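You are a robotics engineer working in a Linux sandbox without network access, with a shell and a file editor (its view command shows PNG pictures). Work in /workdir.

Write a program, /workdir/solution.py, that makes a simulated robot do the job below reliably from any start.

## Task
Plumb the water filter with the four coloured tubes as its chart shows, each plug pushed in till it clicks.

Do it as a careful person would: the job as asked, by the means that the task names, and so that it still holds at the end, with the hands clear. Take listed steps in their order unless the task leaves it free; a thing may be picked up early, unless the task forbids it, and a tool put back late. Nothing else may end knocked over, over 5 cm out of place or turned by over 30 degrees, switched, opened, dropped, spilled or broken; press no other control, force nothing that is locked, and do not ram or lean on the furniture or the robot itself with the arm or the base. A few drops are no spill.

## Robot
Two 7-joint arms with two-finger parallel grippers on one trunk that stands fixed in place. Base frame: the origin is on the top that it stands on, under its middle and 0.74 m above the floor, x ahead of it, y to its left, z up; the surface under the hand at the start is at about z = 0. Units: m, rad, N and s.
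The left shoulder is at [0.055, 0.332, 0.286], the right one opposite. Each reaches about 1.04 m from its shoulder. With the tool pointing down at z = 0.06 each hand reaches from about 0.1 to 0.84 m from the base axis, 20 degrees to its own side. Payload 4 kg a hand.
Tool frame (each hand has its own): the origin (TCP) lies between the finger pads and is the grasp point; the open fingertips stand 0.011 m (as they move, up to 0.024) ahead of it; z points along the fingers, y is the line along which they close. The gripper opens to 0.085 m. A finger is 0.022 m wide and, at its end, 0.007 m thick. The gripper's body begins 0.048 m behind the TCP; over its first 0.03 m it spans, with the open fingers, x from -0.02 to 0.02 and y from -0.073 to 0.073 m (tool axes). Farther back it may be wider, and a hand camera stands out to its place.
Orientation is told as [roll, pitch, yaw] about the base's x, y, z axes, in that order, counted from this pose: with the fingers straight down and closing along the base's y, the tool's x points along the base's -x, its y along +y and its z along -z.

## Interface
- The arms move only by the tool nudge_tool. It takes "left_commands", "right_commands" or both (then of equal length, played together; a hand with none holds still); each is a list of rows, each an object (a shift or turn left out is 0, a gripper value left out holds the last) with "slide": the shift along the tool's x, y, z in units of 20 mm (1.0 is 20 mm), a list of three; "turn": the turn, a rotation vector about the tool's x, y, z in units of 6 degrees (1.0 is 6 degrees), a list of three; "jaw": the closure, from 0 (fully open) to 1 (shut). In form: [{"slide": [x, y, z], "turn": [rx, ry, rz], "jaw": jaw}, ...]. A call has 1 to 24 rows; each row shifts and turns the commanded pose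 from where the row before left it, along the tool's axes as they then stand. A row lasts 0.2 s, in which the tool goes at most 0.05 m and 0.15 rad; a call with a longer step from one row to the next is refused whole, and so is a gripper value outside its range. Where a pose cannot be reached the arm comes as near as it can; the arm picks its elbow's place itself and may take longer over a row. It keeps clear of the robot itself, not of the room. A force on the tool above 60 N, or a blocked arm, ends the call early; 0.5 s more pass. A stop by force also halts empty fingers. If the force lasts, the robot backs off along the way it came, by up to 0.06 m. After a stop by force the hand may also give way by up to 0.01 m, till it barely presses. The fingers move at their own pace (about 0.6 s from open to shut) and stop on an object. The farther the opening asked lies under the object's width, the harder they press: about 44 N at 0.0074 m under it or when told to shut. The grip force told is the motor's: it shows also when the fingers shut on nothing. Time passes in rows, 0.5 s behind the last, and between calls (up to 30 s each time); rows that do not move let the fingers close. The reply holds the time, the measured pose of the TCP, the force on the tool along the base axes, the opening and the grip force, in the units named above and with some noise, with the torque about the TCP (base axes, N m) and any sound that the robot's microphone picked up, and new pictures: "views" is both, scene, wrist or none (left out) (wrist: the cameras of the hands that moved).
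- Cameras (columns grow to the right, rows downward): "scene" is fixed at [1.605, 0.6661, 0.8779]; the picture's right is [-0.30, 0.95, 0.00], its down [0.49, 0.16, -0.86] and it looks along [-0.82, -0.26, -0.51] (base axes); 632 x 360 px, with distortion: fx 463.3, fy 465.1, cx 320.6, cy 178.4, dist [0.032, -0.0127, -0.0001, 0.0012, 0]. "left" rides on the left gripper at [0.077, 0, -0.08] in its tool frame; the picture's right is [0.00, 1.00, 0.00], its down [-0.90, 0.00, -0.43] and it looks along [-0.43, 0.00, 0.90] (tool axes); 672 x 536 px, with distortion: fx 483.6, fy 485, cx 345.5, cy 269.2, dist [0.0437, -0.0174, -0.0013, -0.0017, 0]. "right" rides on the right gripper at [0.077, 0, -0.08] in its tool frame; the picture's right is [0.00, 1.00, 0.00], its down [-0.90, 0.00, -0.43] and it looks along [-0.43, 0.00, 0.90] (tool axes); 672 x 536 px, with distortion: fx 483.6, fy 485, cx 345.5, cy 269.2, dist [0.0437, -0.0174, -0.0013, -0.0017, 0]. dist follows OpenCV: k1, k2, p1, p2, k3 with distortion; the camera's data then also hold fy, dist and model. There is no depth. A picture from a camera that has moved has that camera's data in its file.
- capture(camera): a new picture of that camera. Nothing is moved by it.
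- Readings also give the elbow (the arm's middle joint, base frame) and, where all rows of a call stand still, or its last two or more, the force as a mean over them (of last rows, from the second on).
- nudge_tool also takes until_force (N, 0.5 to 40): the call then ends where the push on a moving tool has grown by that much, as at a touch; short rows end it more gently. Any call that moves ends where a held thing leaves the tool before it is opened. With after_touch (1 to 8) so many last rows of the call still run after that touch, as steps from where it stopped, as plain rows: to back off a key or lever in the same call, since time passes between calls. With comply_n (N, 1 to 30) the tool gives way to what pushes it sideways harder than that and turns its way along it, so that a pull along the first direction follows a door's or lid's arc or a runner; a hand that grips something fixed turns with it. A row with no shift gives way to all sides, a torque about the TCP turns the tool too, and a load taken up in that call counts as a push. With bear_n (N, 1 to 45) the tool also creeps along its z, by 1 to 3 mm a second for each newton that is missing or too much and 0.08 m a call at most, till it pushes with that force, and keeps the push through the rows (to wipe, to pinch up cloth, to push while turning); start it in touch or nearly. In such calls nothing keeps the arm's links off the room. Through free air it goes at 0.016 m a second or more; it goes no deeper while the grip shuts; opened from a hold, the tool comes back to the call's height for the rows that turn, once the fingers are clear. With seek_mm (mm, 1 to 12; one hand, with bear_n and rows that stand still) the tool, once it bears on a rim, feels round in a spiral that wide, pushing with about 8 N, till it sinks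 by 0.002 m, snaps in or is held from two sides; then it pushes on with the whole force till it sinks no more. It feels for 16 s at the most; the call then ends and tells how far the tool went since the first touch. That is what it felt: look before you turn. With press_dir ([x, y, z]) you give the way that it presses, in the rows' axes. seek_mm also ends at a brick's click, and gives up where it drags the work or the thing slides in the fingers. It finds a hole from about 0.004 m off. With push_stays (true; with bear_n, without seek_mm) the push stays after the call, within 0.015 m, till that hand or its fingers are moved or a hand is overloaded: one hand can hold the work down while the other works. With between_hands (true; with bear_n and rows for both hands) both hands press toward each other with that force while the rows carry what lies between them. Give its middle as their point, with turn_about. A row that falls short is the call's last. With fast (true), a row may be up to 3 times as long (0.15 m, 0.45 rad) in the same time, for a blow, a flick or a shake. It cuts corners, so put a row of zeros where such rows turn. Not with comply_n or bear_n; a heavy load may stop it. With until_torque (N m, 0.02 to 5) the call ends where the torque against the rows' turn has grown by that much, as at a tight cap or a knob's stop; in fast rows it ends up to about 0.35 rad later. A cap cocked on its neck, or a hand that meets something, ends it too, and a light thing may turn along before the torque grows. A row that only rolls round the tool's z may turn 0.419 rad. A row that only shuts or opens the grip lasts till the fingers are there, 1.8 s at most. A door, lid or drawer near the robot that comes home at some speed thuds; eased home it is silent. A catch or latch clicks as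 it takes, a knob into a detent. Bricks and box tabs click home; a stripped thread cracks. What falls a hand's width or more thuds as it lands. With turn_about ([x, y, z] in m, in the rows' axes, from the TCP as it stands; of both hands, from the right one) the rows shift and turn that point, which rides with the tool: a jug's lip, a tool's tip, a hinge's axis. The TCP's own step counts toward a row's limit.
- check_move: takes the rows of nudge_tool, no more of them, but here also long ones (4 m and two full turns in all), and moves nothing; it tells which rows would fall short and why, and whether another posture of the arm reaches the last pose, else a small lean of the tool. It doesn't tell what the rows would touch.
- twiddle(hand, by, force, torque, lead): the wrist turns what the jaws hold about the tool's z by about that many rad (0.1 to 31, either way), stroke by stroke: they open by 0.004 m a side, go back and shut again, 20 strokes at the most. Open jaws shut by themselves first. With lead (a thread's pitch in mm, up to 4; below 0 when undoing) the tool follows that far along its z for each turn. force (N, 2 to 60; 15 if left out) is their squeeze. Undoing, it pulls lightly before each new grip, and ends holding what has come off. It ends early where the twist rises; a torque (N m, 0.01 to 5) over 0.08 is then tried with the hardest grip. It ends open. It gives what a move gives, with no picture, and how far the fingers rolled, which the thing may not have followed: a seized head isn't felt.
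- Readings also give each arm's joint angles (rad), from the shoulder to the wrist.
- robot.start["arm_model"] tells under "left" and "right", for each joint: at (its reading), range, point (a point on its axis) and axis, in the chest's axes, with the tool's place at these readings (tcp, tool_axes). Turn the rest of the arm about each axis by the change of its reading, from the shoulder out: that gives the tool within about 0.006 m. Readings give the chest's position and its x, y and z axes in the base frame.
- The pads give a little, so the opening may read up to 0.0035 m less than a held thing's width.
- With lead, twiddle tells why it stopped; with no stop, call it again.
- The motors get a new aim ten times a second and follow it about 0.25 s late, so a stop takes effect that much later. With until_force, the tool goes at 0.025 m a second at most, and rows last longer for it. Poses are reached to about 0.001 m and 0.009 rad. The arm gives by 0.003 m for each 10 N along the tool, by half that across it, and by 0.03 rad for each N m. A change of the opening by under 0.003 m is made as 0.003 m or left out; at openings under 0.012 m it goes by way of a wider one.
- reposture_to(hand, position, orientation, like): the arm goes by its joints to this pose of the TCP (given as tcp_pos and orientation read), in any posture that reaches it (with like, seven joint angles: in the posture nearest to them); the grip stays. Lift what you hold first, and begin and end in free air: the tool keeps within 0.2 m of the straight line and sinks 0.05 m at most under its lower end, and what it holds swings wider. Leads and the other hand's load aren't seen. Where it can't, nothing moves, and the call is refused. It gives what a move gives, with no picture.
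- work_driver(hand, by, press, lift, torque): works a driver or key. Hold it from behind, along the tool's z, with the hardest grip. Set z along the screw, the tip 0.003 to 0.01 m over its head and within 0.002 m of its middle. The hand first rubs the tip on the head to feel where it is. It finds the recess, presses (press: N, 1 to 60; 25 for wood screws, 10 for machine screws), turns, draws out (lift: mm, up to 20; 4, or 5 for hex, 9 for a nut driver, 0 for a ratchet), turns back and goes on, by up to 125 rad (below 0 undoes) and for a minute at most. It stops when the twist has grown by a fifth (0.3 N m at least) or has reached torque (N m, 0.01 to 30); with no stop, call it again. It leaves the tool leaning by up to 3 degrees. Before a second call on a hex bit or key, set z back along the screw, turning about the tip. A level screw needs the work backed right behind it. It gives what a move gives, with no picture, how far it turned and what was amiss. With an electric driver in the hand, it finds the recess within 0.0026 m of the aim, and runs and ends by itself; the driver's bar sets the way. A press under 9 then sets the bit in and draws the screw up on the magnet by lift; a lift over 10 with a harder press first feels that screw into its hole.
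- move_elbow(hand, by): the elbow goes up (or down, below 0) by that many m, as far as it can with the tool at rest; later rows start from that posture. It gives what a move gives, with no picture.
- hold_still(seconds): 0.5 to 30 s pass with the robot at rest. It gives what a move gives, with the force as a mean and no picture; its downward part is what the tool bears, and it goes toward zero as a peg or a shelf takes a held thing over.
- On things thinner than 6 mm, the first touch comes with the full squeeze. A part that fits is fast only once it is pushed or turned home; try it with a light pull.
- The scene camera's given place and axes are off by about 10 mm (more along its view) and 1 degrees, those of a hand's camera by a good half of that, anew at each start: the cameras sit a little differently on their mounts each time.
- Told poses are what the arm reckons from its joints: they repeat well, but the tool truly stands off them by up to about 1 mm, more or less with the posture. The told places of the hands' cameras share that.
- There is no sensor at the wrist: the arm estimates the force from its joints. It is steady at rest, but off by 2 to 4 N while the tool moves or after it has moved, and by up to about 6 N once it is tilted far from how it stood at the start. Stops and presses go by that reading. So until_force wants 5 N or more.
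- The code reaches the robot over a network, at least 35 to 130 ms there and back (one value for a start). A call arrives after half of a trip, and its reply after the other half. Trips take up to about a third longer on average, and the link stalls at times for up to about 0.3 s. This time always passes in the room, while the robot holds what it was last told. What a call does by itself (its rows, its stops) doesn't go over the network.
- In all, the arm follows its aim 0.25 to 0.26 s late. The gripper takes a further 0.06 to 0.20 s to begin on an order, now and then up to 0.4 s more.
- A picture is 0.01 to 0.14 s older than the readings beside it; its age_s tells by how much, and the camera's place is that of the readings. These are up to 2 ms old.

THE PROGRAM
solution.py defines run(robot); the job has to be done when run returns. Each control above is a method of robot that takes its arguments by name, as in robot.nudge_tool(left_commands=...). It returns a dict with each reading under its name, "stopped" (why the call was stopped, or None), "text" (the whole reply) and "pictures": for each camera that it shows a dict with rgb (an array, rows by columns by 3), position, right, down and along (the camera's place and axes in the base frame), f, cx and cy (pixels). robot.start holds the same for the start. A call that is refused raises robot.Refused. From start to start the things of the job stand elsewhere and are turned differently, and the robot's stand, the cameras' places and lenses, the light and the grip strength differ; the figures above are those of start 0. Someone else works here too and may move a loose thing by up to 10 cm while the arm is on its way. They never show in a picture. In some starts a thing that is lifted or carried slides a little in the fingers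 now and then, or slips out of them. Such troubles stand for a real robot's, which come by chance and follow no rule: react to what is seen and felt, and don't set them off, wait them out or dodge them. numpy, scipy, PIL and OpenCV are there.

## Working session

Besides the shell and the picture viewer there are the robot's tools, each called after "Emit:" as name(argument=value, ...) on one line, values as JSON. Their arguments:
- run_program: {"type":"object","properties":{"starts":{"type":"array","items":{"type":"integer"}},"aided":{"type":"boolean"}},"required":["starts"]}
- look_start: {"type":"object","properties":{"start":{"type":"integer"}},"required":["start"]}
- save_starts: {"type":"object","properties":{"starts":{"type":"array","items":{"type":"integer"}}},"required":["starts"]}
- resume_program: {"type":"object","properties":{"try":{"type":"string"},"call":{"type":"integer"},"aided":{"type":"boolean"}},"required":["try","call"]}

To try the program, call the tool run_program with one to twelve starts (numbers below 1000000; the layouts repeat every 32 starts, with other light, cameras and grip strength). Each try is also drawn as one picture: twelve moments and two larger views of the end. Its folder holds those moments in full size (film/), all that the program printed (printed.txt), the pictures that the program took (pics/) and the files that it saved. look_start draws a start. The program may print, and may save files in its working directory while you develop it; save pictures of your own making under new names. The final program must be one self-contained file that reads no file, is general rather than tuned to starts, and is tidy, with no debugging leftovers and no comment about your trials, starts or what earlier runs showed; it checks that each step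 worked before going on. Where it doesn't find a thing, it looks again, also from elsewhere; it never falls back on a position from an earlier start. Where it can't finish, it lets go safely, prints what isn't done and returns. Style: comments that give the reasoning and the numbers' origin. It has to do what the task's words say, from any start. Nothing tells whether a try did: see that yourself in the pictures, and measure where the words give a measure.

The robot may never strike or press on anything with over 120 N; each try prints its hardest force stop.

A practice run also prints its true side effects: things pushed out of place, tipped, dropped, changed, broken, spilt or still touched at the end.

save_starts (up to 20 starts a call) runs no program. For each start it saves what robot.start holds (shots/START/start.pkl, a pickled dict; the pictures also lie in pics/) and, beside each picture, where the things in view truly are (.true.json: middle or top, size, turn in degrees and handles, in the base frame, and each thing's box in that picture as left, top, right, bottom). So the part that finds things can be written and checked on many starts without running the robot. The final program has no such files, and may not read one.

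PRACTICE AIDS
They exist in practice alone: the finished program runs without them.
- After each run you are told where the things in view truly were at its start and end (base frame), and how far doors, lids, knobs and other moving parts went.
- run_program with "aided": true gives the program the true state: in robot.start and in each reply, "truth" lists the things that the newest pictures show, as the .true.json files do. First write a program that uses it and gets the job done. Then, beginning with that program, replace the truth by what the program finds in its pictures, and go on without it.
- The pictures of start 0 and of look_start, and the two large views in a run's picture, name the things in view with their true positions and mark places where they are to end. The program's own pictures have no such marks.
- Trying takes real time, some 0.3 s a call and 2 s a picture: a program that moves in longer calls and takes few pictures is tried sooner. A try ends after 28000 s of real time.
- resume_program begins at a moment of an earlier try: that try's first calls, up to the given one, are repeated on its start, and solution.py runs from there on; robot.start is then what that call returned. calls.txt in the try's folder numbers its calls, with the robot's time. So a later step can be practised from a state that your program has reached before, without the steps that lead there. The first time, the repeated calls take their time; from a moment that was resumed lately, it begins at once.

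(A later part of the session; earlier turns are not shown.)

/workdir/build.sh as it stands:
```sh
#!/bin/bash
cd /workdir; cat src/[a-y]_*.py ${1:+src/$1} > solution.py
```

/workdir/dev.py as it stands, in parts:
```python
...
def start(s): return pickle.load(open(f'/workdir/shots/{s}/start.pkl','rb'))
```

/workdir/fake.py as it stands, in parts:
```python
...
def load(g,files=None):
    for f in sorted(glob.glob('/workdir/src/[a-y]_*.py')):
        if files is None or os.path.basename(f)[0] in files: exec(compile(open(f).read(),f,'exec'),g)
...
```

View /workdir/runs/044_start241/film.png

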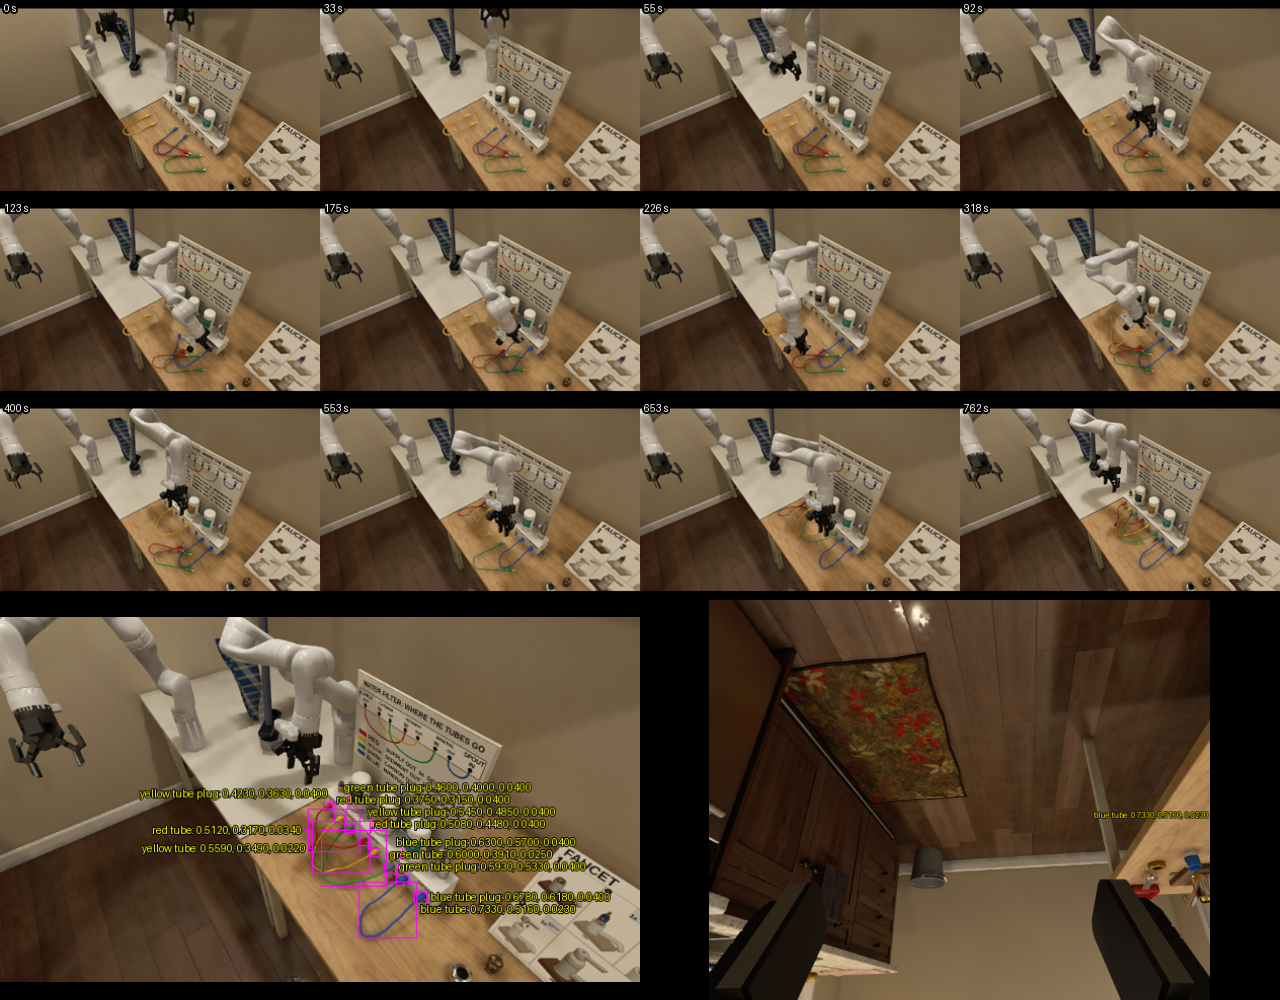

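Emit:
run_program(starts=[248,249,250,251,252,253,254,255,256,257,258,259])

```text
start 248: the program ran to its end; ended at 641 s after 369 calls; force stops 0; side effects: none; picture: runs/045_start248/film.png
truly, at the start (base frame, m): red tube middle [0.669, 0.272, 0.006]; red tube plug middle [0.581, 0.347, 0.008], turned 30.0 degrees; red tube plug middle [0.631, 0.384, 0.008], turned 37.0 degrees; yellow tube middle [0.461, 0.154, 0.004]; yellow tube plug middle [0.384, 0.246, 0.008], turned 20.0 degrees; yellow tube plug middle [0.459, 0.274, 0.008], turned 20.0 degrees; green tube middle [0.829, 0.543, 0.004]; green tube plug middle [0.709, 0.548, 0.008], turned 68.0 degrees; green tube plug middle [0.739, 0.622, 0.008], turned 68.0 degrees; blue tube middle [0.601, 0.323, 0.004]; blue tube plug middle [0.484, 0.335, 0.008], turned 62.0 degrees; blue tube plug middle [0.517, 0.409, 0.008], turned 64.0 degrees
truly, at the end (base frame, m): red tube middle [0.516, 0.307, 0.029]; red tube plug middle [0.508, 0.448, 0.04], turned -136.0 degrees; red tube plug middle [0.375, 0.314, 0.04], turned -135.0 degrees; yellow tube middle [0.56, 0.349, 0.025]; yellow tube plug middle [0.423, 0.363, 0.04], turned 46.0 degrees; yellow tube plug middle [0.545, 0.484, 0.04], turned 44.0 degrees; green tube middle [0.598, 0.39, 0.025]; green tube plug middle [0.46, 0.4, 0.04], turned 45.0 degrees; green tube plug middle [0.593, 0.532, 0.04], turned 44.0 degrees; blue tube middle [0.733, 0.516, 0.023]; blue tube plug middle [0.63, 0.569, 0.04], turned 45.0 degrees; blue tube plug middle [0.678, 0.618, 0.04], turned 45.0 degrees
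All eight plugs are home.

start 249: the program ran to its end; ended at 837 s after 503 calls; force stops 0; side effects: none; picture: runs/045_start249/film.png
truly, at the start (base frame, m): red tube middle [0.436, -0.609, 0.006]; red tube plug middle [0.503, -0.529, 0.01], turned 153.0 degrees; red tube plug middle [0.535, -0.561, 0.008], turned 104.0 degrees; yellow tube middle [0.272, -0.442, 0.004]; yellow tube plug middle [0.318, -0.333, 0.008], turned -42.0 degrees; yellow tube plug middle [0.377, -0.385, 0.008], turned -43.0 degrees; green tube middle [0.544, -0.689, 0.004]; green tube plug middle [0.641, -0.618, 0.008], turned -73.0 degrees; green tube plug middle [0.664, -0.695, 0.008], turned -73.0 degrees; blue tube middle [0.366, -0.497, 0.004]; blue tube plug middle [0.446, -0.404, 0.008], turned -58.0 degrees; blue tube plug middle [0.48, -0.476, 0.008], turned -59.0 degrees
truly, at the end (base frame, m): red tube middle [0.379, -0.447, 0.035]; red tube plug middle [0.519, -0.437, 0.04], turned 135.0 degrees; red tube plug middle [0.385, -0.304, 0.04], turned 135.0 degrees; yellow tube middle [0.419, -0.488, 0.023]; yellow tube plug middle [0.434, -0.353, 0.04], turned -45.0 degrees; yellow tube plug middle [0.555, -0.474, 0.04], turned -46.0 degrees; green tube middle [0.461, -0.522, 0.034]; green tube plug middle [0.47, -0.389, 0.04], turned -45.0 degrees; green tube plug middle [0.603, -0.522, 0.04], turned -46.0 degrees; blue tube middle [0.587, -0.663, 0.023]; blue tube plug middle [0.64, -0.559, 0.04], turned -45.0 degrees; blue tube plug middle [0.689, -0.608, 0.04], turned -45.0 degrees
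All eight plugs are home.

start 250: the program ran to its end; ended at 636 s after 374 calls; force stops 0; side effects: none; picture: runs/045_start250/film.png
truly, at the start (base frame, m): red tube middle [0.432, -0.719, 0.004]; red tube plug middle [0.449, -0.6, 0.008], turned -28.0 degrees; red tube plug middle [0.52, -0.637, 0.008], turned -28.0 degrees; yellow tube middle [0.228, -0.522, 0.004]; yellow tube plug middle [0.258, -0.406, 0.008], turned -34.0 degrees; yellow tube plug middle [0.324, -0.452, 0.008], turned -34.0 degrees; green tube middle [0.602, -0.782, 0.004]; green tube plug middle [0.617, -0.663, 0.008], turned -27.0 degrees; green tube plug middle [0.689, -0.699, 0.008], turned -27.0 degrees; blue tube middle [0.34, -0.563, 0.004]; blue tube plug middle [0.389, -0.454, 0.008], turned -44.0 degrees; blue tube plug middle [0.447, -0.51, 0.008], turned -44.0 degrees
truly, at the end (base frame, m): red tube middle [0.343, -0.479, 0.022]; red tube plug middle [0.35, -0.339, 0.04], turned -45.0 degrees; red tube plug middle [0.483, -0.473, 0.04], turned -45.0 degrees; yellow tube middle [0.384, -0.524, 0.023]; yellow tube plug middle [0.399, -0.388, 0.04], turned -45.0 degrees; yellow tube plug middle [0.52, -0.509, 0.04], turned -45.0 degrees; green tube middle [0.427, -0.565, 0.026]; green tube plug middle [0.435, -0.425, 0.04], turned -45.0 degrees; green tube plug middle [0.568, -0.558, 0.04], turned -45.0 degrees; blue tube middle [0.552, -0.698, 0.023]; blue tube plug middle [0.605, -0.594, 0.04], turned -45.0 degrees; blue tube plug middle [0.654, -0.643, 0.04], turned -45.0 degrees
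All eight plugs are home.

start 251: the program ran to its end; ended at 655 s after 401 calls; force stops 0; side effects: none; picture: runs/045_start251/film.png
truly, at the start (base frame, m): red tube middle [0.721, 0.398, 0.004]; red tube plug middle [0.61, 0.442, 0.008], turned 49.0 degrees; red tube plug middle [0.663, 0.502, 0.008], turned 49.0 degrees; yellow tube middle [0.65, 0.219, 0.005]; yellow tube plug middle [0.528, 0.245, 0.008], turned 57.0 degrees; yellow tube plug middle [0.594, 0.331, 0.008], turned 46.0 degrees; green tube middle [0.775, 0.49, 0.004]; green tube plug middle [0.669, 0.545, 0.008], turned 43.0 degrees; green tube plug middle [0.727, 0.6, 0.008], turned 43.0 degrees; blue tube middle [0.603, 0.329, 0.004]; blue tube plug middle [0.486, 0.353, 0.008], turned 58.0 degrees; blue tube plug middle [0.527, 0.422, 0.008], turned 59.0 degrees
truly, at the end (base frame, m): red tube middle [0.514, 0.307, 0.022]; red tube plug middle [0.375, 0.314, 0.04], turned 45.0 degrees; red tube plug middle [0.508, 0.448, 0.04], turned 44.0 degrees; yellow tube middle [0.559, 0.349, 0.023]; yellow tube plug middle [0.423, 0.363, 0.04], turned 45.0 degrees; yellow tube plug middle [0.545, 0.485, 0.04], turned 44.0 degrees; green tube middle [0.6, 0.392, 0.026]; green tube plug middle [0.46, 0.4, 0.04], turned 45.0 degrees; green tube plug middle [0.593, 0.533, 0.04], turned 45.0 degrees; blue tube middle [0.733, 0.516, 0.023]; blue tube plug middle [0.63, 0.569, 0.04], turned 44.0 degrees; blue tube plug middle [0.679, 0.618, 0.04], turned 44.0 degrees
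All eight plugs are home.

start 252: the program ran to its end; ended at 594 s after 346 calls; force stops 0; side effects: none; picture: runs/045_start252/film.png
truly, at the start (base frame, m): red tube middle [0.755, 0.437, 0.004]; red tube plug middle [0.635, 0.423, 0.008], turned 78.0 degrees; red tube plug middle [0.653, 0.492, 0.008], turned 83.0 degrees; yellow tube middle [0.549, 0.253, 0.004]; yellow tube plug middle [0.429, 0.239, 0.008], turned 78.0 degrees; yellow tube plug middle [0.449, 0.316, 0.008], turned 79.0 degrees; green tube middle [0.847, 0.56, 0.007]; green tube plug middle [0.744, 0.609, 0.008], turned -104.0 degrees; green tube plug middle [0.771, 0.628, 0.01], turned -146.0 degrees; blue tube middle [0.667, 0.274, 0.006]; blue tube plug middle [0.564, 0.321, 0.008], turned 44.0 degrees; blue tube plug middle [0.6, 0.376, 0.008], turned 50.0 degrees
truly, at the end (base frame, m): red tube middle [0.514, 0.307, 0.023]; red tube plug middle [0.374, 0.314, 0.04], turned 45.0 degrees; red tube plug middle [0.508, 0.448, 0.04], turned 44.0 degrees; yellow tube middle [0.559, 0.349, 0.024]; yellow tube plug middle [0.423, 0.363, 0.04], turned 45.0 degrees; yellow tube plug middle [0.545, 0.485, 0.04], turned 45.0 degrees; green tube middle [0.6, 0.392, 0.026]; green tube plug middle [0.46, 0.4, 0.04], turned 45.0 degrees; green tube plug middle [0.593, 0.533, 0.04], turned 45.0 degrees; blue tube middle [0.733, 0.516, 0.023]; blue tube plug middle [0.63, 0.57, 0.04], turned 45.0 degrees; blue tube plug middle [0.678, 0.618, 0.04], turned 45.0 degrees
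All eight plugs are home.

start 253: the program ran to its end; ended at 868 s after 523 calls; force stops 1, the hardest at 60 N; side effects: none; picture: runs/045_start253/film.png
truly, at the start (base frame, m): red tube middle [0.401, -0.67, 0.004]; red tube plug middle [0.461, -0.567, 0.008], turned -50.0 degrees; red tube plug middle [0.513, -0.628, 0.008], turned -49.0 degrees; yellow tube middle [0.256, -0.463, 0.004]; yellow tube plug middle [0.299, -0.352, 0.008], turned -41.0 degrees; yellow tube plug middle [0.36, -0.404, 0.008], turned -40.0 degrees; green tube middle [0.519, -0.785, 0.004]; green tube plug middle [0.555, -0.67, 0.008], turned -37.0 degrees; green tube plug middle [0.619, -0.718, 0.008], turned -37.0 degrees; blue tube middle [0.306, -0.563, 0.004]; blue tube plug middle [0.375, -0.465, 0.008], turned -55.0 degrees; blue tube plug middle [0.421, -0.53, 0.008], turned -55.0 degrees
truly, at the end (base frame, m): red tube middle [0.342, -0.48, 0.025]; red tube plug middle [0.35, -0.339, 0.04], turned -45.0 degrees; red tube plug middle [0.483, -0.473, 0.04], turned -45.0 degrees; yellow tube middle [0.385, -0.523, 0.022]; yellow tube plug middle [0.399, -0.388, 0.04], turned -45.0 degrees; yellow tube plug middle [0.52, -0.509, 0.04], turned -45.0 degrees; green tube middle [0.427, -0.566, 0.028]; green tube plug middle [0.435, -0.425, 0.04], turned -44.0 degrees; green tube plug middle [0.568, -0.558, 0.04], turned -45.0 degrees; blue tube middle [0.551, -0.698, 0.023]; blue tube plug middle [0.604, -0.595, 0.04], turned -46.0 degrees; blue tube plug middle [0.654, -0.643, 0.04], turned -45.0 degrees
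All eight plugs are home.

start 254: the program ran to its end; ended at 684 s after 407 calls; force stops 0; side effects: none; picture: runs/045_start254/film.png
truly, at the start (base frame, m): red tube middle [0.724, 0.439, 0.004]; red tube plug middle [0.606, 0.423, 0.008], turned 78.0 degrees; red tube plug middle [0.623, 0.502, 0.008], turned 78.0 degrees; yellow tube middle [0.505, 0.133, 0.004]; yellow tube plug middle [0.428, 0.225, 0.008], turned 20.0 degrees; yellow tube plug middle [0.503, 0.252, 0.008], turned 20.0 degrees; green tube middle [0.825, 0.572, 0.004]; green tube plug middle [0.707, 0.554, 0.008], turned 80.0 degrees; green tube plug middle [0.721, 0.632, 0.008], turned 80.0 degrees; blue tube middle [0.588, 0.331, 0.004]; blue tube plug middle [0.469, 0.346, 0.008], turned 63.0 degrees; blue tube plug middle [0.505, 0.417, 0.008], turned 63.0 degrees
truly, at the end (base frame, m): red tube middle [0.514, 0.307, 0.023]; red tube plug middle [0.374, 0.314, 0.04], turned 45.0 degrees; red tube plug middle [0.508, 0.448, 0.04], turned 45.0 degrees; yellow tube middle [0.559, 0.349, 0.024]; yellow tube plug middle [0.423, 0.363, 0.04], turned 45.0 degrees; yellow tube plug middle [0.545, 0.485, 0.04], turned 44.0 degrees; green tube middle [0.601, 0.392, 0.027]; green tube plug middle [0.46, 0.4, 0.04], turned 45.0 degrees; green tube plug middle [0.593, 0.533, 0.04], turned 45.0 degrees; blue tube middle [0.733, 0.516, 0.023]; blue tube plug middle [0.63, 0.57, 0.04], turned 45.0 degrees; blue tube plug middle [0.678, 0.618, 0.04], turned 45.0 degrees
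All eight plugs are home.

start 255: the program ran to its end; ended at 616 s after 357 calls; force stops 0; side effects: none; picture: runs/045_start255/film.png
truly, at the start (base frame, m): red tube middle [0.701, 0.425, 0.004]; red tube plug middle [0.582, 0.438, 0.008], turned 65.0 degrees; red tube plug middle [0.617, 0.51, 0.008], turned 65.0 degrees; yellow tube middle [0.557, 0.194, 0.005]; yellow tube plug middle [0.484, 0.29, 0.008], turned 17.0 degrees; yellow tube plug middle [0.574, 0.316, 0.008], turned 11.0 degrees; green tube middle [0.871, 0.492, 0.004]; green tube plug middle [0.754, 0.466, 0.008], turned 83.0 degrees; green tube plug middle [0.764, 0.545, 0.008], turned 83.0 degrees; blue tube middle [0.587, 0.303, 0.004]; blue tube plug middle [0.483, 0.362, 0.008], turned 41.0 degrees; blue tube plug middle [0.543, 0.415, 0.008], turned 41.0 degrees
truly, at the end (base frame, m): red tube middle [0.515, 0.307, 0.026]; red tube plug middle [0.375, 0.314, 0.04], turned 46.0 degrees; red tube plug middle [0.508, 0.448, 0.04], turned 44.0 degrees; yellow tube middle [0.559, 0.349, 0.022]; yellow tube plug middle [0.423, 0.363, 0.04], turned 45.0 degrees; yellow tube plug middle [0.545, 0.485, 0.04], turned 45.0 degrees; green tube middle [0.6, 0.391, 0.028]; green tube plug middle [0.46, 0.4, 0.04], turned 45.0 degrees; green tube plug middle [0.593, 0.533, 0.04], turned 44.0 degrees; blue tube middle [0.733, 0.516, 0.023]; blue tube plug middle [0.63, 0.569, 0.04], turned 44.0 degrees; blue tube plug middle [0.678, 0.618, 0.04], turned 45.0 degrees
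All eight plugs are home.

start 256: the program ran to its end; ended at 588 s after 357 calls; force stops 0; side effects: none; picture: runs/045_start256/film.png
truly, at the start (base frame, m): red tube middle [0.749, 0.393, 0.004]; red tube plug middle [0.63, 0.399, 0.008], turned 68.0 degrees; red tube plug middle [0.66, 0.473, 0.008], turned 68.0 degrees; yellow tube middle [0.542, 0.228, 0.004]; yellow tube plug middle [0.423, 0.246, 0.008], turned 61.0 degrees; yellow tube plug middle [0.462, 0.317, 0.008], turned 61.0 degrees; green tube middle [0.835, 0.465, 0.004]; green tube plug middle [0.721, 0.501, 0.008], turned 53.0 degrees; green tube plug middle [0.77, 0.565, 0.008], turned 53.0 degrees; blue tube middle [0.654, 0.282, 0.004]; blue tube plug middle [0.538, 0.31, 0.008], turned 57.0 degrees; blue tube plug middle [0.582, 0.377, 0.008], turned 57.0 degrees
truly, at the end (base frame, m): red tube middle [0.514, 0.308, 0.022]; red tube plug middle [0.374, 0.314, 0.04], turned 45.0 degrees; red tube plug middle [0.508, 0.448, 0.04], turned 45.0 degrees; yellow tube middle [0.559, 0.349, 0.023]; yellow tube plug middle [0.423, 0.363, 0.04], turned 46.0 degrees; yellow tube plug middle [0.545, 0.485, 0.04], turned 45.0 degrees; green tube middle [0.6, 0.391, 0.026]; green tube plug middle [0.46, 0.4, 0.04], turned 45.0 degrees
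All eight plugs are home.

start 257: the program ran to its end; ended at 731 s after 426 calls; force stops 0; side effects: none; picture: runs/045_start257/film.png
truly, at the start (base frame, m): red tube middle [0.652, 0.287, 0.004]; red tube plug middle [0.556, 0.364, 0.008], turned 34.0 degrees; red tube plug middle [0.631, 0.405, 0.008], turned 29.0 degrees; yellow tube middle [0.501, 0.205, 0.004]; yellow tube plug middle [0.39, 0.249, 0.008], turned 49.0 degrees; yellow tube plug middle [0.443, 0.309, 0.008], turned 49.0 degrees; green tube middle [0.756, 0.376, 0.004]; green tube plug middle [0.656, 0.443, 0.008], turned 36.0 degrees; green tube plug middle [0.721, 0.491, 0.008], turned 36.0 degrees; blue tube middle [0.626, 0.309, 0.009]; blue tube plug middle [0.506, 0.306, 0.008], turned 69.0 degrees; blue tube plug middle [0.538, 0.397, 0.008], turned 64.0 degrees
truly, at the end (base frame, m): red tube middle [0.514, 0.308, 0.022]; red tube plug middle [0.374, 0.314, 0.04], turned 45.0 degrees; red tube plug middle [0.508, 0.448, 0.04], turned 45.0 degrees; yellow tube middle [0.559, 0.349, 0.024]; yellow tube plug middle [0.423, 0.363, 0.04], turned 45.0 degrees; yellow tube plug middle [0.545, 0.485, 0.04], turned 44.0 degrees; green tube middle [0.6, 0.391, 0.027]; green tube plug middle [0.46, 0.4, 0.04], turned 45.0 degrees; green tube plug middle [0.593, 0.533, 0.04], turned 44.0 degrees; blue tube middle [0.734, 0.517, 0.024]; blue tube plug middle [0.63, 0.57, 0.04], turned 45.0 degrees; blue tube plug middle [0.678, 0.618, 0.04], turned 45.0 degrees
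All eight plugs are home.

start 258: the program ran to its end; ended at 783 s after 476 calls; force stops 0; side effects: none; picture: runs/045_start258/film.png
truly, at the start (base frame, m): red tube middle [0.716, 0.403, 0.004]; red tube plug middle [0.604, 0.424, 0.008], turned 66.0 degrees; red tube plug middle [0.637, 0.497, 0.008], turned 66.0 degrees; yellow tube middle [0.579, 0.168, 0.004]; yellow tube plug middle [0.467, 0.211, 0.008], turned 49.0 degrees; yellow tube plug middle [0.52, 0.272, 0.008], turned 49.0 degrees; green tube middle [0.827, 0.421, 0.004]; green tube plug middle [0.718, 0.47, 0.008], turned 46.0 degrees; green tube plug middle [0.773, 0.528, 0.008], turned 46.0 degrees; blue tube middle [0.569, 0.299, 0.004]; blue tube plug middle [0.461, 0.35, 0.008], turned 45.0 degrees; blue tube plug middle [0.517, 0.407, 0.008], turned 45.0 degrees
truly, at the end (base frame, m): red tube middle [0.51, 0.304, 0.022]; red tube plug middle [0.375, 0.314, 0.04], turned 46.0 degrees; red tube plug middle [0.508, 0.448, 0.04], turned 45.0 degrees; yellow tube middle [0.559, 0.349, 0.024]; yellow tube plug middle [0.423, 0.363, 0.04], turned 46.0 degrees; yellow tube plug middle [0.545, 0.485, 0.04], turned 45.0 degrees; green tube middle [0.602, 0.393, 0.026]; green tube plug middle [0.46, 0.4, 0.04], turned 46.0 degrees; green tube plug middle [0.593, 0.533, 0.04], turned 45.0 degrees; blue tube middle [0.733, 0.516, 0.023]; blue tube plug middle [0.629, 0.57, 0.04], turned 45.0 degrees; blue tube plug middle [0.678, 0.618, 0.04], turned 45.0 degrees
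All eight plugs are home.

start 259: the program ran to its end; ended at 601 s after 343 calls; force stops 0; side effects: none; picture: runs/045_start259/film.png
truly, at the start (base frame, m): red tube middle [0.674, 0.358, 0.004]; red tube plug middle [0.596, 0.449, 0.008], turned 21.0 degrees; red tube plug middle [0.671, 0.478, 0.008], turned 21.0 degrees; yellow tube middle [0.654, 0.226, 0.004]; yellow tube plug middle [0.539, 0.257, 0.008], turned 55.0 degrees; yellow tube plug middle [0.584, 0.323, 0.008], turned 55.0 degrees; green tube middle [0.788, 0.475, 0.004]; green tube plug middle [0.684, 0.535, 0.008], turned 41.0 degrees; green tube plug middle [0.744, 0.587, 0.008], turned 41.0 degrees; blue tube middle [0.584, 0.267, 0.008]; blue tube plug middle [0.48, 0.323, 0.008], turned 39.0 degrees; blue tube plug middle [0.542, 0.374, 0.008], turned 40.0 degrees
truly, at the end (base frame, m): red tube middle [0.515, 0.307, 0.025]; red tube plug middle [0.374, 0.314, 0.04], turned 45.0 degrees; red tube plug middle [0.508, 0.448, 0.04], turned 45.0 degrees; yellow tube middle [0.559, 0.349, 0.022]; yellow tube plug middle [0.423, 0.363, 0.04], turned 45.0 degrees; yellow tube plug middle [0.545, 0.485, 0.04], turned 45.0 degrees; green tube middle [0.6, 0.391, 0.027]; green tube plug middle [0.46, 0.4, 0.04], turned 45.0 degrees; green tube plug middle [0.593, 0.533, 0.04], turned 45.0 degrees; blue tube middle [0.732, 0.52, 0.028]; blue tube plug middle [0.63, 0.57, 0.04], turned 44.0 degrees; blue tube plug middle [0.678, 0.618, 0.04], turned 45.0 degrees
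All eight plugs are home.
```

View /workdir/runs/045_start253/film.png

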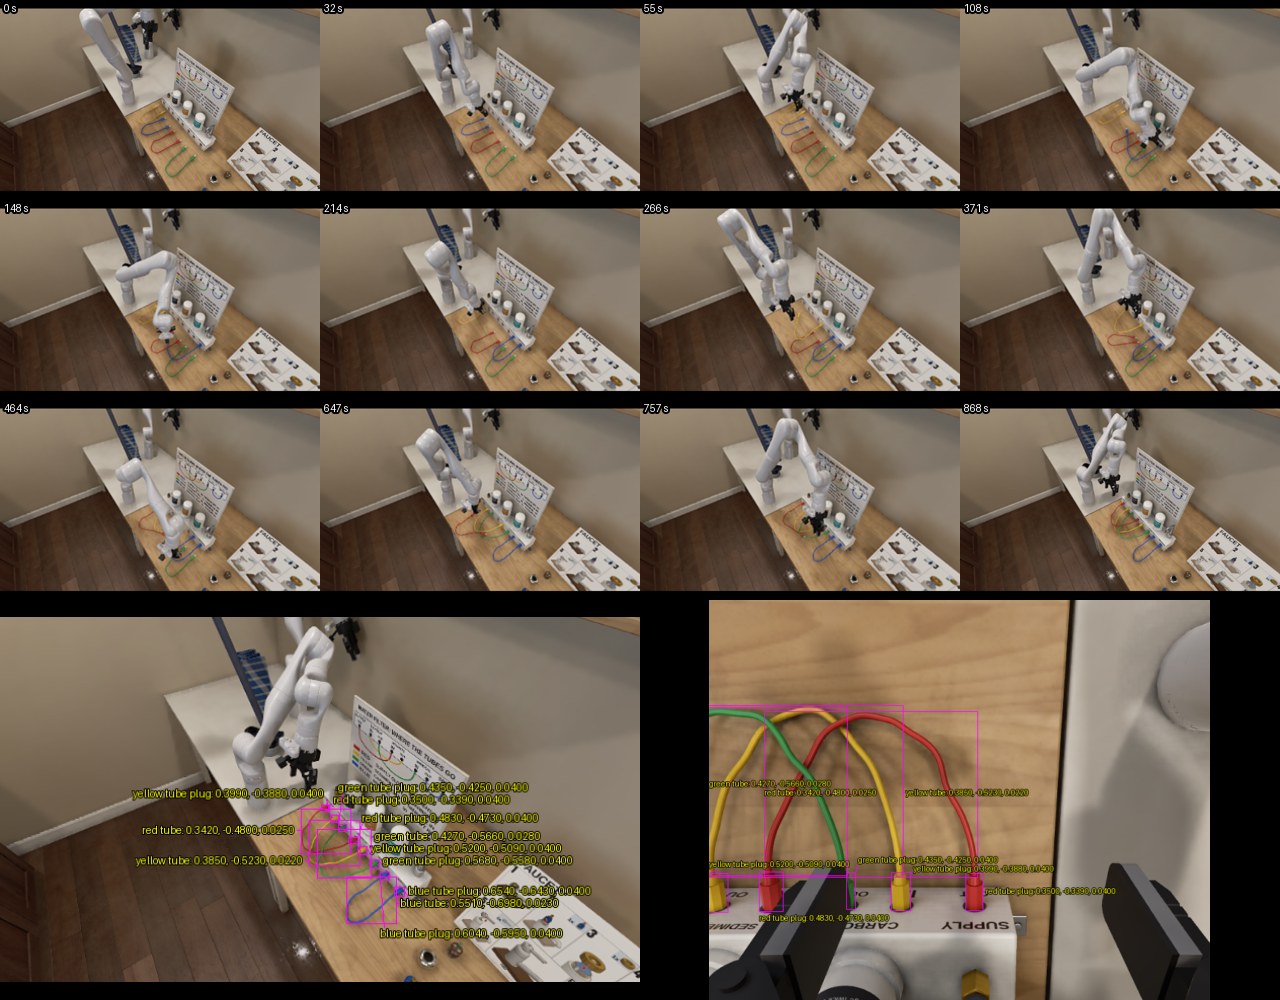

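```bash
cd /workdir && grep -vE '^[0-9]+ [0-9.]+ s (capture|nudge_tool|reposture_to)$' runs/045_start253/calls.txt | head; cat runs/045_start253/printed.txt; ls runs/045_start256/pics | tail -12; ls runs/045_start256/film; cat brief.sh
```

```text
All eight plugs are home.
379_left.json
379_left.png
393_left.json
393_left.png
395_left.json
395_left.png
397_left.json
397_left.png
399_left.json
399_left.png
401_left.json
401_left.png
00_0s.png
01_20s.png
02_41s.png
03_70s.png
04_103s.png
05_140s.png
06_188s.png
07_237s.png
08_297s.png
09_392s.png
10_486s.png
11_588s.png
#!/bin/bash
# brief.sh rundir-tag [pattern to drop]
grep -v '^   \.' $(ls -d runs/*$1 | tail -1)/log.txt | grep -Ev "^(rims|CAL|overview|  loose|width|carried|closer|  rank|${2:-zzz})" | sed 's/np.int64//g' | cut -c1-${W:-170}
```

```bash
cd /workdir && ./build.sh z_try.py && python - <<'E'
from PIL import Image
ims=[Image.open(f'runs/045_start256/pics/{n}_left.png') for n in (393,395,397,399,401)]
W,H=ims[0].size
s=Image.new('RGB',(W*3//2*1,H//2*2))
for i,im in enumerate(ims): s.paste(im.resize((W//2,H//2)),((i%3)*W//2,(i//3)*H//2))
s.save('v/a.png')
E
```

```text
(no output)
```

View /workdir/v/a.png

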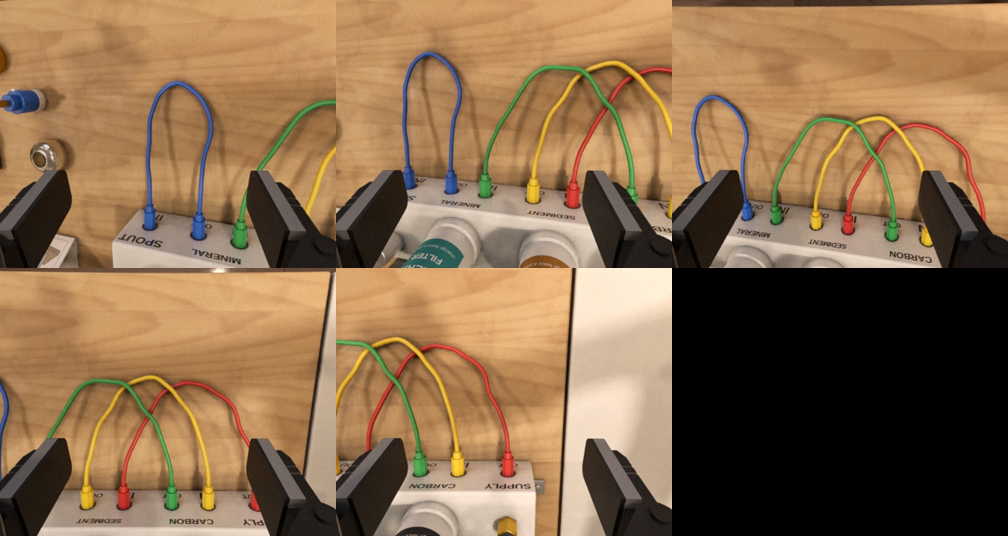

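Emit:
run_program(starts=[253])

```text
start 253: the program ran to its end; ended at 758 s after 461 calls; force stops 0; side effects: none; picture: runs/046_start253/film.png
truly, at the start (base frame, m): red tube middle [0.401, -0.67, 0.004]; red tube plug middle [0.461, -0.567, 0.008], turned -50.0 degrees; red tube plug middle [0.513, -0.628, 0.008], turned -49.0 degrees; yellow tube middle [0.256, -0.463, 0.004]; yellow tube plug middle [0.299, -0.352, 0.008], turned -41.0 degrees; yellow tube plug middle [0.36, -0.404, 0.008], turned -40.0 degrees; green tube middle [0.519, -0.785, 0.004]; green tube plug middle [0.555, -0.67, 0.008], turned -37.0 degrees; green tube plug middle [0.619, -0.718, 0.008], turned -37.0 degrees; blue tube middle [0.306, -0.563, 0.004]; blue tube plug middle [0.375, -0.465, 0.008], turned -55.0 degrees; blue tube plug middle [0.421, -0.53, 0.008], turned -55.0 degrees
truly, at the end (base frame, m): red tube middle [0.343, -0.479, 0.022]; red tube plug middle [0.35, -0.339, 0.04], turned -45.0 degrees; red tube plug middle [0.483, -0.473, 0.04], turned -45.0 degrees; yellow tube middle [0.384, -0.524, 0.023]; yellow tube plug middle [0.399, -0.388, 0.04], turned -45.0 degrees; yellow tube plug middle [0.52, -0.509, 0.04], turned -45.0 degrees; green tube middle [0.427, -0.565, 0.026]; green tube plug middle [0.435, -0.425, 0.04], turned -45.0 degrees; green tube plug middle [0.568, -0.558, 0.04], turned -45.0 degrees; blue tube middle [0.552, -0.698, 0.023]; blue tube plug middle [0.605, -0.595, 0.04], turned -45.0 degrees; blue tube plug middle [0.654, -0.643, 0.04], turned -45.0 degrees
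All eight plugs are home.
```

```bash
cd /workdir && cp final_044.py solution.py && cat runs/045_start253/pics/$(ls runs/045_start253/pics | grep json | sed -n 20p) | head -c 700; echo; grep -E '^CAL' runs/046_start253/log.txt | tail -1; ls runs/045_start253/pics | grep -c png; ls runs/045_start253/pics | grep png | tr '\n' ' '
```

```text
{"position": [0.3854, -0.6034, 0.3419], "right": [-0.6935, 0.6894, -0.209], "down": [0.6509, 0.724, 0.2283], "along": [0.3088, 0.0222, -0.9509], "f": 483.6, "cx": 345.5, "cy": 269.2, "fy": 485.0, "dist": [0.0437, -0.0174, -0.0013, -0.0017, 0], "model": "radial", "age_s": 0.071}
CAL 0.50605 -0.48535 3.92966 -0.00569 0.00219 -0.00413 -0.00873 0.00667 -0.00256 0.183
104
000_left.png 000_right.png 000_scene.png 001_scene.png 014_right.png 016_right.png 019_right.png 021_right.png 023_right.png 026_right.png 031_right.png 036_right.png 039_right.png 049_right.png 053_right.png 056_right.png 060_right.png 069_right.png 087_right.png 089_right.png 091_right.png 097_right.png 099_right.png 104_right.png 114_right.png 130_right.png 132_right.png 134_right.png 140_right.png 142_right.png 150_right.png 159_right.png 178_right.png 180_right.png 182_right.png 192_right.png 194_right.png 197_right.png 206_right.png 221_right.png 224_right.png 232_right.png 236_right.png 239_right.png 242_right.png 245_right.png 258_right.png 261_right.png 263_right.png 269_right.png 271_right.png 279_right.png 296_right.png 302_right.png 304_right.png 306_right.png 310_right.png 322_right.png 324_right.png 326_right.png 334_right.png 336_right.png 339_right.png 347_right.png 360_right.png 362_right.png 367_right.png 369_right.png 371_right.png 377_right.png 385_right.png 398_right.png 400_right.png 402_right.png 410_right.png 412_right.png 416_right.png 421_right.png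 434_right.png 437_right.png 445_right.png 448_right.png 452_right.png 456_right.png 466_right.png 483_right.png 486_right.png 494_right.png 497_right.png 500_right.png 507_right.png 510_right.png 521_right.png 524_right.png 533_right.png 536_right.png 539_right.png 542_right.png 549_right.png 562_right.png 564_right.png 566_right.png 571_right.png 573_right.png 
```

```bash
cd /workdir && cat > t_seq.py <<'E'
import sys,glob,json,numpy as np
d=glob.glob('runs/*'+sys.argv[1])[-1]
fx,fy,yaw=map(float,sys.argv[2:5])
R=np.array([[np.cos(yaw),-np.sin(yaw),0],[np.sin(yaw),np.cos(yaw),0],[0,0,1]])
pics=[p for p in sorted(glob.glob(d+'/pics/*.json')) if '/000_' not in p]
calls=[l.split() for l in open(d+'/calls.txt')]
k=0;t0=0;buf=[]
for c in calls:
    t=float(c[1])
    if c[3]=='capture':
        j=json.load(open(pics[k])); name=pics[k].split('/')[-1][:3];k+=1
        right,down,along=(np.array(j[n]) for n in('right','down','along'))
        x=-0.9*down-0.43*along; z=-0.43*down+0.9*along
        tcp=np.array(j['position'])-0.077*x+0.08*z
        print(' '.join(buf),'\n  #%s t%.0f pic%s'%(c[0],t,name),((tcp-(fx,fy,0))@R*1000).round().astype(int)); buf=[]
    else: buf.append('%s%.1f'%('r' if c[3][0]=='r' else '',t-t0))
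    t0=t
E
python t_seq.py 045_start253 0.506 -0.485 3.93 | paste - - | awk -F'\t' '{print $1" ->"$2}' | cut -c1-220
```

```text
  ->  #1 t0 pic001 [437 423 902]
r5.3 r1.3 r1.6 r2.0 r2.1 r2.2 r2.3 r2.4 r2.6  ->  #11 t22 pic014 [ 139 -158  329]
2.0  ->  #13 t24 pic016 [125 -68 190]
2.9  ->  #15 t27 pic019 [105  39 171]
1.9  ->  #17 t29 pic021 [91 89 89]
1.7  ->  #19 t30 pic023 [111 -32  90]
1.7  ->  #21 t32 pic026 [  91 -122   90]
r1.7 r1.3 2.9  ->  #25 t38 pic031 [ 131 -202  430]
r2.0 r1.8 r2.2  ->  #29 t44 pic036 [ 120 -212  249]
r1.3 r1.1  ->  #32 t47 pic039 [171 -92 249]
r1.6 r1.6 r1.7 r1.7 r1.6 r1.3 1.2  ->  #40 t58 pic049 [231 -52 240]
r1.6 2.3  ->  #43 t62 pic053 [112  18 250]
r2.3 1.3  ->  #46 t65 pic056 [151 128 230]
8.5 2.2  ->  #49 t76 pic060 [126 -38  92]
2.1 3.3 1.0 3.5 10.9 2.0  ->  #56 t99 pic069 [ 54 206  57]
1.2 2.3 0.9 1.0 0.9 1.0 0.9 1.0 1.3 1.2 1.1 8.2 0.8 1.3  ->  #71 t122 pic087 [151 128 231]
1.4  ->  #73 t123 pic089 [111  18 250]
1.6  ->  #75 t125 pic091 [231 -53 240]
r1.3 r1.3 r1.2 1.2  ->  #80 t130 pic097 [171 -92 250]
1.6  ->  #82 t132 pic099 [ 120 -212  250]
6.6 r1.5 2.7  ->  #86 t143 pic104 [135  22  92]
1.7 3.3 1.2 3.2 r1.6 6.5 2.0  ->  #94 t162 pic114 [ 55 144  62]
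1.5 1.7 0.8 0.9 1.0 0.9 1.0 1.1 1.2 1.2 r1.4 7.9 1.3  ->  #108 t184 pic130 [151 128 230]
1.3  ->  #110 t186 pic132 [111  18 250]
1.6  ->  #112 t187 pic134 [231 -53 239]
r1.4 r1.4 r1.4 1.2  ->  #117 t192 pic140 [171 -92 250]
1.6  ->  #119 t194 pic142 [ 121 -212  250]
5.9 r1.5 r1.5 r1.5 r1.3 2.0  ->  #126 t208 pic150 [  84 -163   92]
1.4 3.4 1.1 3.5 7.9 2.0  ->  #133 t227 pic159 [54 24 59]
1.2 1.9 1.0 0.9 1.0 1.0 0.9 1.2 1.5 1.2 r2.4 r1.9 r5.8 r2.3 r2.4 1.2  ->  #150 t255 pic178 [151 128 230]
1.5  ->  #152 t257 pic180 [111  18 250]
1.6  ->  #154 t258 pic182 [231 -52 240]
r1.4 r1.5 r1.5 r1.5 r1.6 r1.7 r1.0 1.2  ->  #163 t270 pic192 [171 -92 250]
1.6  ->  #165 t271 pic194 [ 120 -212  249]
5.5 2.5  ->  #168 t280 pic197 [ 119 -143   92]
1.5 3.3 1.0 3.3 r1.2 2.6 2.0  ->  #176 t294 pic206 [  54 -148   59]
1.2 1.7 0.8 1.0 0.9 1.0 0.9 1.0 1.1 r2.0 8.1 1.2  ->  #189 t316 pic221 [ 121 -212  249]
r2.3 r1.8  ->  #192 t320 pic224 [170 -93 250]
r1.6 r1.5 r1.8 r1.7 r1.5 r1.4 1.1  ->  #200 t331 pic232 [231 -52 240]
r1.5 1.6  ->  #203 t334 pic236 [110  19 250]
r1.6 1.4  ->  #206 t337 pic239 [151 128 229]
4.9 2.0  ->  #209 t344 pic242 [126  24  93]
1.7 1.2  ->  #212 t347 pic245 [149  20  93]
1.2 3.4 1.0 0.8 r1.5 2.6 0.8 1.1 1.6 7.6 1.3  ->  #224 t370 pic258 [151 128 229]
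1.4  ->  #226 t371 pic261 [112  18 250]
1.8  ->  #228 t373 pic263 [231 -52 239]
r1.4 r1.4 r1.4 r1.2 1.2  ->  #234 t380 pic269 [170 -92 250]
1.8  ->  #236 t381 pic271 [ 121 -212  250]
4.7 r2.0 r1.6 r1.6 r1.5 2.5  ->  #243 t395 pic279 [130  34  92]
1.4 3.4 1.1 3.4 11.0 1.5 3.2 0.9 1.6 r3.7 0.7 11.7 0.8 1.3  ->  #258 t441 pic296 [ 196 -122  239]
r1.6 r2.5 r2.0 r3.1 r2.0  ->  #264 t452 pic302 [255 -82 230]
2.3  ->  #266 t455 pic304 [136 -12 240]
2.1  ->  #268 t457 pic306 [175  98 220]
5.1 1.8  ->  #271 t464 pic310 [217 173  93]
1.4 3.4 1.1 2.9 2.6 2.9 1.2 1.5 6.8 1.1  ->  #282 t489 pic322 [150 127 229]
1.3  ->  #284 t490 pic324 [110  17 249]
1.6  ->  #286 t492 pic326 [231 -52 240]
r1.4 r1.5 r1.7 r1.6 r1.5 r1.3 1.2  ->  #294 t502 pic334 [170 -92 250]
1.6  ->  #296 t504 pic336 [ 122 -212  250]
4.1 2.9  ->  #299 t511 pic339 [180  69  91]
1.3 3.4 1.1 3.4 8.7 1.9  ->  #306 t531 pic347 [ 53 -97  60]
1.2 2.0 1.0 0.9 1.0 1.0 0.9 1.2 1.1 9.0 1.4  ->  #318 t551 pic360 [ 122 -211  251]
1.5  ->  #320 t553 pic362 [171 -91 250]
r1.1 r1.3 r1.2 1.1  ->  #325 t558 pic367 [232 -52 239]
1.6  ->  #327 t559 pic369 [110  17 250]
1.4  ->  #329 t561 pic371 [151 128 229]
3.9 r1.9 r1.5 r1.5 2.3  ->  #335 t572 pic377 [121  55  93]
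1.3 3.4 1.1 3.4 3.3 1.9  ->  #342 t586 pic385 [54 92 58]
1.2 2.1 1.0 0.9 1.0 0.9 1.0 0.9 1.0 1.1 7.8 1.4  ->  #355 t607 pic398 [152 128 229]
1.6  ->  #357 t608 pic400 [112  18 249]
1.7  ->  #359 t610 pic402 [232 -53 239]
r1.3 r1.6 r1.5 r1.5 r1.2 1.2  ->  #366 t618 pic410 [170 -92 250]
1.5  ->  #368 t620 pic412 [ 121 -213  249]
3.6 r1.6 1.9  ->  #372 t627 pic416 [ 100 -204   92]
1.3 r1.2 r1.2 1.2  ->  #377 t632 pic421 [  72 -199   93]
1.3 3.4 1.1 0.8 3.2 0.7 1.0 1.6 r1.8 7.0 1.2  ->  #389 t655 pic434 [ 121 -212  249]
r2.3 r1.9  ->  #392 t659 pic437 [171 -92 249]
r1.6 r1.6 r1.8 r1.7 r1.5 r1.4 1.1  ->  #400 t670 pic445 [231 -52 239]
r1.6 1.7  ->  #403 t674 pic448 [111  18 249]
r1.4 r1.1 1.5  ->  #407 t678 pic452 [152 128 229]
3.9 3.2  ->  #410 t685 pic456 [ 158 -185   93]
1.5 3.3 1.2 3.4 r1.5 r1.2 4.6 r1.0 2.0  ->  #420 t705 pic466 [  54 -215   58]
1.2 2.1 1.0 0.9 1.0 1.0 0.9 1.4 r1.4 1.1 r1.7 r1.2 r1.6 7.6 1.2  ->  #436 t730 pic483 [ 121 -212  250]
r2.0 r1.7  ->  #439 t734 pic486 [171 -92 250]
r1.6 r1.6 r1.7 r1.7 r1.6 r1.3 1.2  ->  #447 t744 pic494 [231 -52 240]
r1.6 1.8  ->  #450 t748 pic497 [111  18 250]
r1.5 1.5  ->  #453 t751 pic500 [151 128 229]
3.0 r1.6 r1.6 r1.3 2.8  ->  #459 t761 pic507 [153 -45  91]
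1.8 1.4  ->  #462 t765 pic510 [ 199 -101   94]
1.3 3.3 1.0 2.9 2.9 3.0 1.0 1.5 8.5 1.2  ->  #473 t791 pic521 [ 121 -212  250]
r1.4 r1.1  ->  #476 t794 pic524 [171 -92 250]
r1.7 r1.5 r1.7 r1.7 r1.5 r1.3 1.2  ->  #484 t804 pic533 [231 -52 240]
r1.6 2.4  ->  #487 t808 pic536 [112  17 250]
r1.5 2.1  ->  #490 t812 pic539 [150 127 230]
3.2 2.5  ->  #493 t818 pic542 [ 67 -57  93]
1.5 3.3 1.1 3.2 1.5 2.1  ->  #500 t831 pic549 [ 52 -28  55]
1.6 1.4 6.3 0.9 1.0 0.9 1.0 1.0 1.9 10.0 1.3  ->  #512 t858 pic562 [151 128 229]
1.4  ->  #514 t860 pic564 [111  18 249]
1.7  ->  #516 t861 pic566 [231 -53 239]
r1.3 r1.3 r1.2 1.2  ->  #521 t866 pic571 [171 -92 249]
1.8  ->  #523 t868 pic573 [ 121 -213  250]
```

```bash
cd /workdir && cat > probe.py <<'E'
def run(robot):
    print(robot.start["text"][:1500])
E
cp probe.py solution.py
```

```text
(no output)
```

Emit:
resume_program(try="045_start253", call=253)

```text
start 253: the program ran to its end; ended at 427 s after 0 calls; force stops 1, the hardest at 60 N; side effects: none; picture: runs/047_start253/film.png
truly, at the start (base frame, m): red tube middle [0.401, -0.67, 0.004]; red tube plug middle [0.461, -0.567, 0.008], turned -50.0 degrees; red tube plug middle [0.513, -0.628, 0.008], turned -49.0 degrees; yellow tube middle [0.256, -0.463, 0.004]; yellow tube plug middle [0.299, -0.352, 0.008], turned -41.0 degrees; yellow tube plug middle [0.36, -0.404, 0.008], turned -40.0 degrees; green tube middle [0.519, -0.785, 0.004]; green tube plug middle [0.555, -0.67, 0.008], turned -37.0 degrees; green tube plug middle [0.619, -0.718, 0.008], turned -37.0 degrees; blue tube middle [0.306, -0.563, 0.004]; blue tube plug middle [0.375, -0.465, 0.008], turned -55.0 degrees; blue tube plug middle [0.421, -0.53, 0.008], turned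 -55.0 degrees
truly, at the end (base frame, m): red tube middle [0.267, -0.524, 0.004]; red tube plug middle [0.308, -0.378, 0.008], turned -36.0 degrees; red tube plug middle [0.406, -0.594, 0.008], turned -100.0 degrees; yellow tube middle [0.383, -0.523, 0.024]; yellow tube plug middle [0.398, -0.388, 0.04], turned -45.0 degrees; yellow tube plug middle [0.52, -0.509, 0.04], turned -45.0 degrees; green tube middle [0.519, -0.785, 0.004]; green tube plug middle [0.555, -0.67, 0.008], turned -37.0 degrees; green tube plug middle [0.619, -0.718, 0.008], turned -37.0 degrees; blue tube middle [0.551, -0.698, 0.026]; blue tube plug middle [0.604, -0.595, 0.04], turned -46.0 degrees; blue tube plug middle [0.654, -0.643, 0.04], turned -45.0 degrees
clock: 426.6
left_tcp_pos: [0.364, 0.2569, 0.3904]
left_orientation: [-0.131, -0.483, 0.032]
left_contact_force: [1.0, 1.2, -1.3]
left_torque: [-0.34, 0.09, -0.21]
left_width: 0.0852
left_gripper_force: 0.1
left_joint angles: [1.253, -0.501, 0.513, 2.002, 0.511, 1.161, 2.297]
left_elbow: [0.0038, 0.521, 0.6561]
right_tcp_pos: [0.4206, -0.3201, 0.1508]
right_orientation: [0.546, -0.548, -0.205]
right_contact_force: [-2.3, 1.9, 0.6]
right_torque: [0.06, -0.11, -0.02]
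right_width: 0.0372
right_gripper_force: 0.1
right_joint angles: [1.667, -0.723, 1.897, 2.555, -0.162, -0.077, -2.56]
right_elbow: [0.1, -0.601, 0.606]
chest position: [-0.0001, 0.0, 0.2858]
chest axes: [[1.0, 0.0001, 0.0], [-0.0001, 1.0, 0.0], [0.0, 0.0, 1.0]]
stops so far: 1, the hardest at 60 N
stopped (right hand): the force on the tool passed its limit at 60 N (the readings are from after the stop); the commanded pose is now the measured one
```

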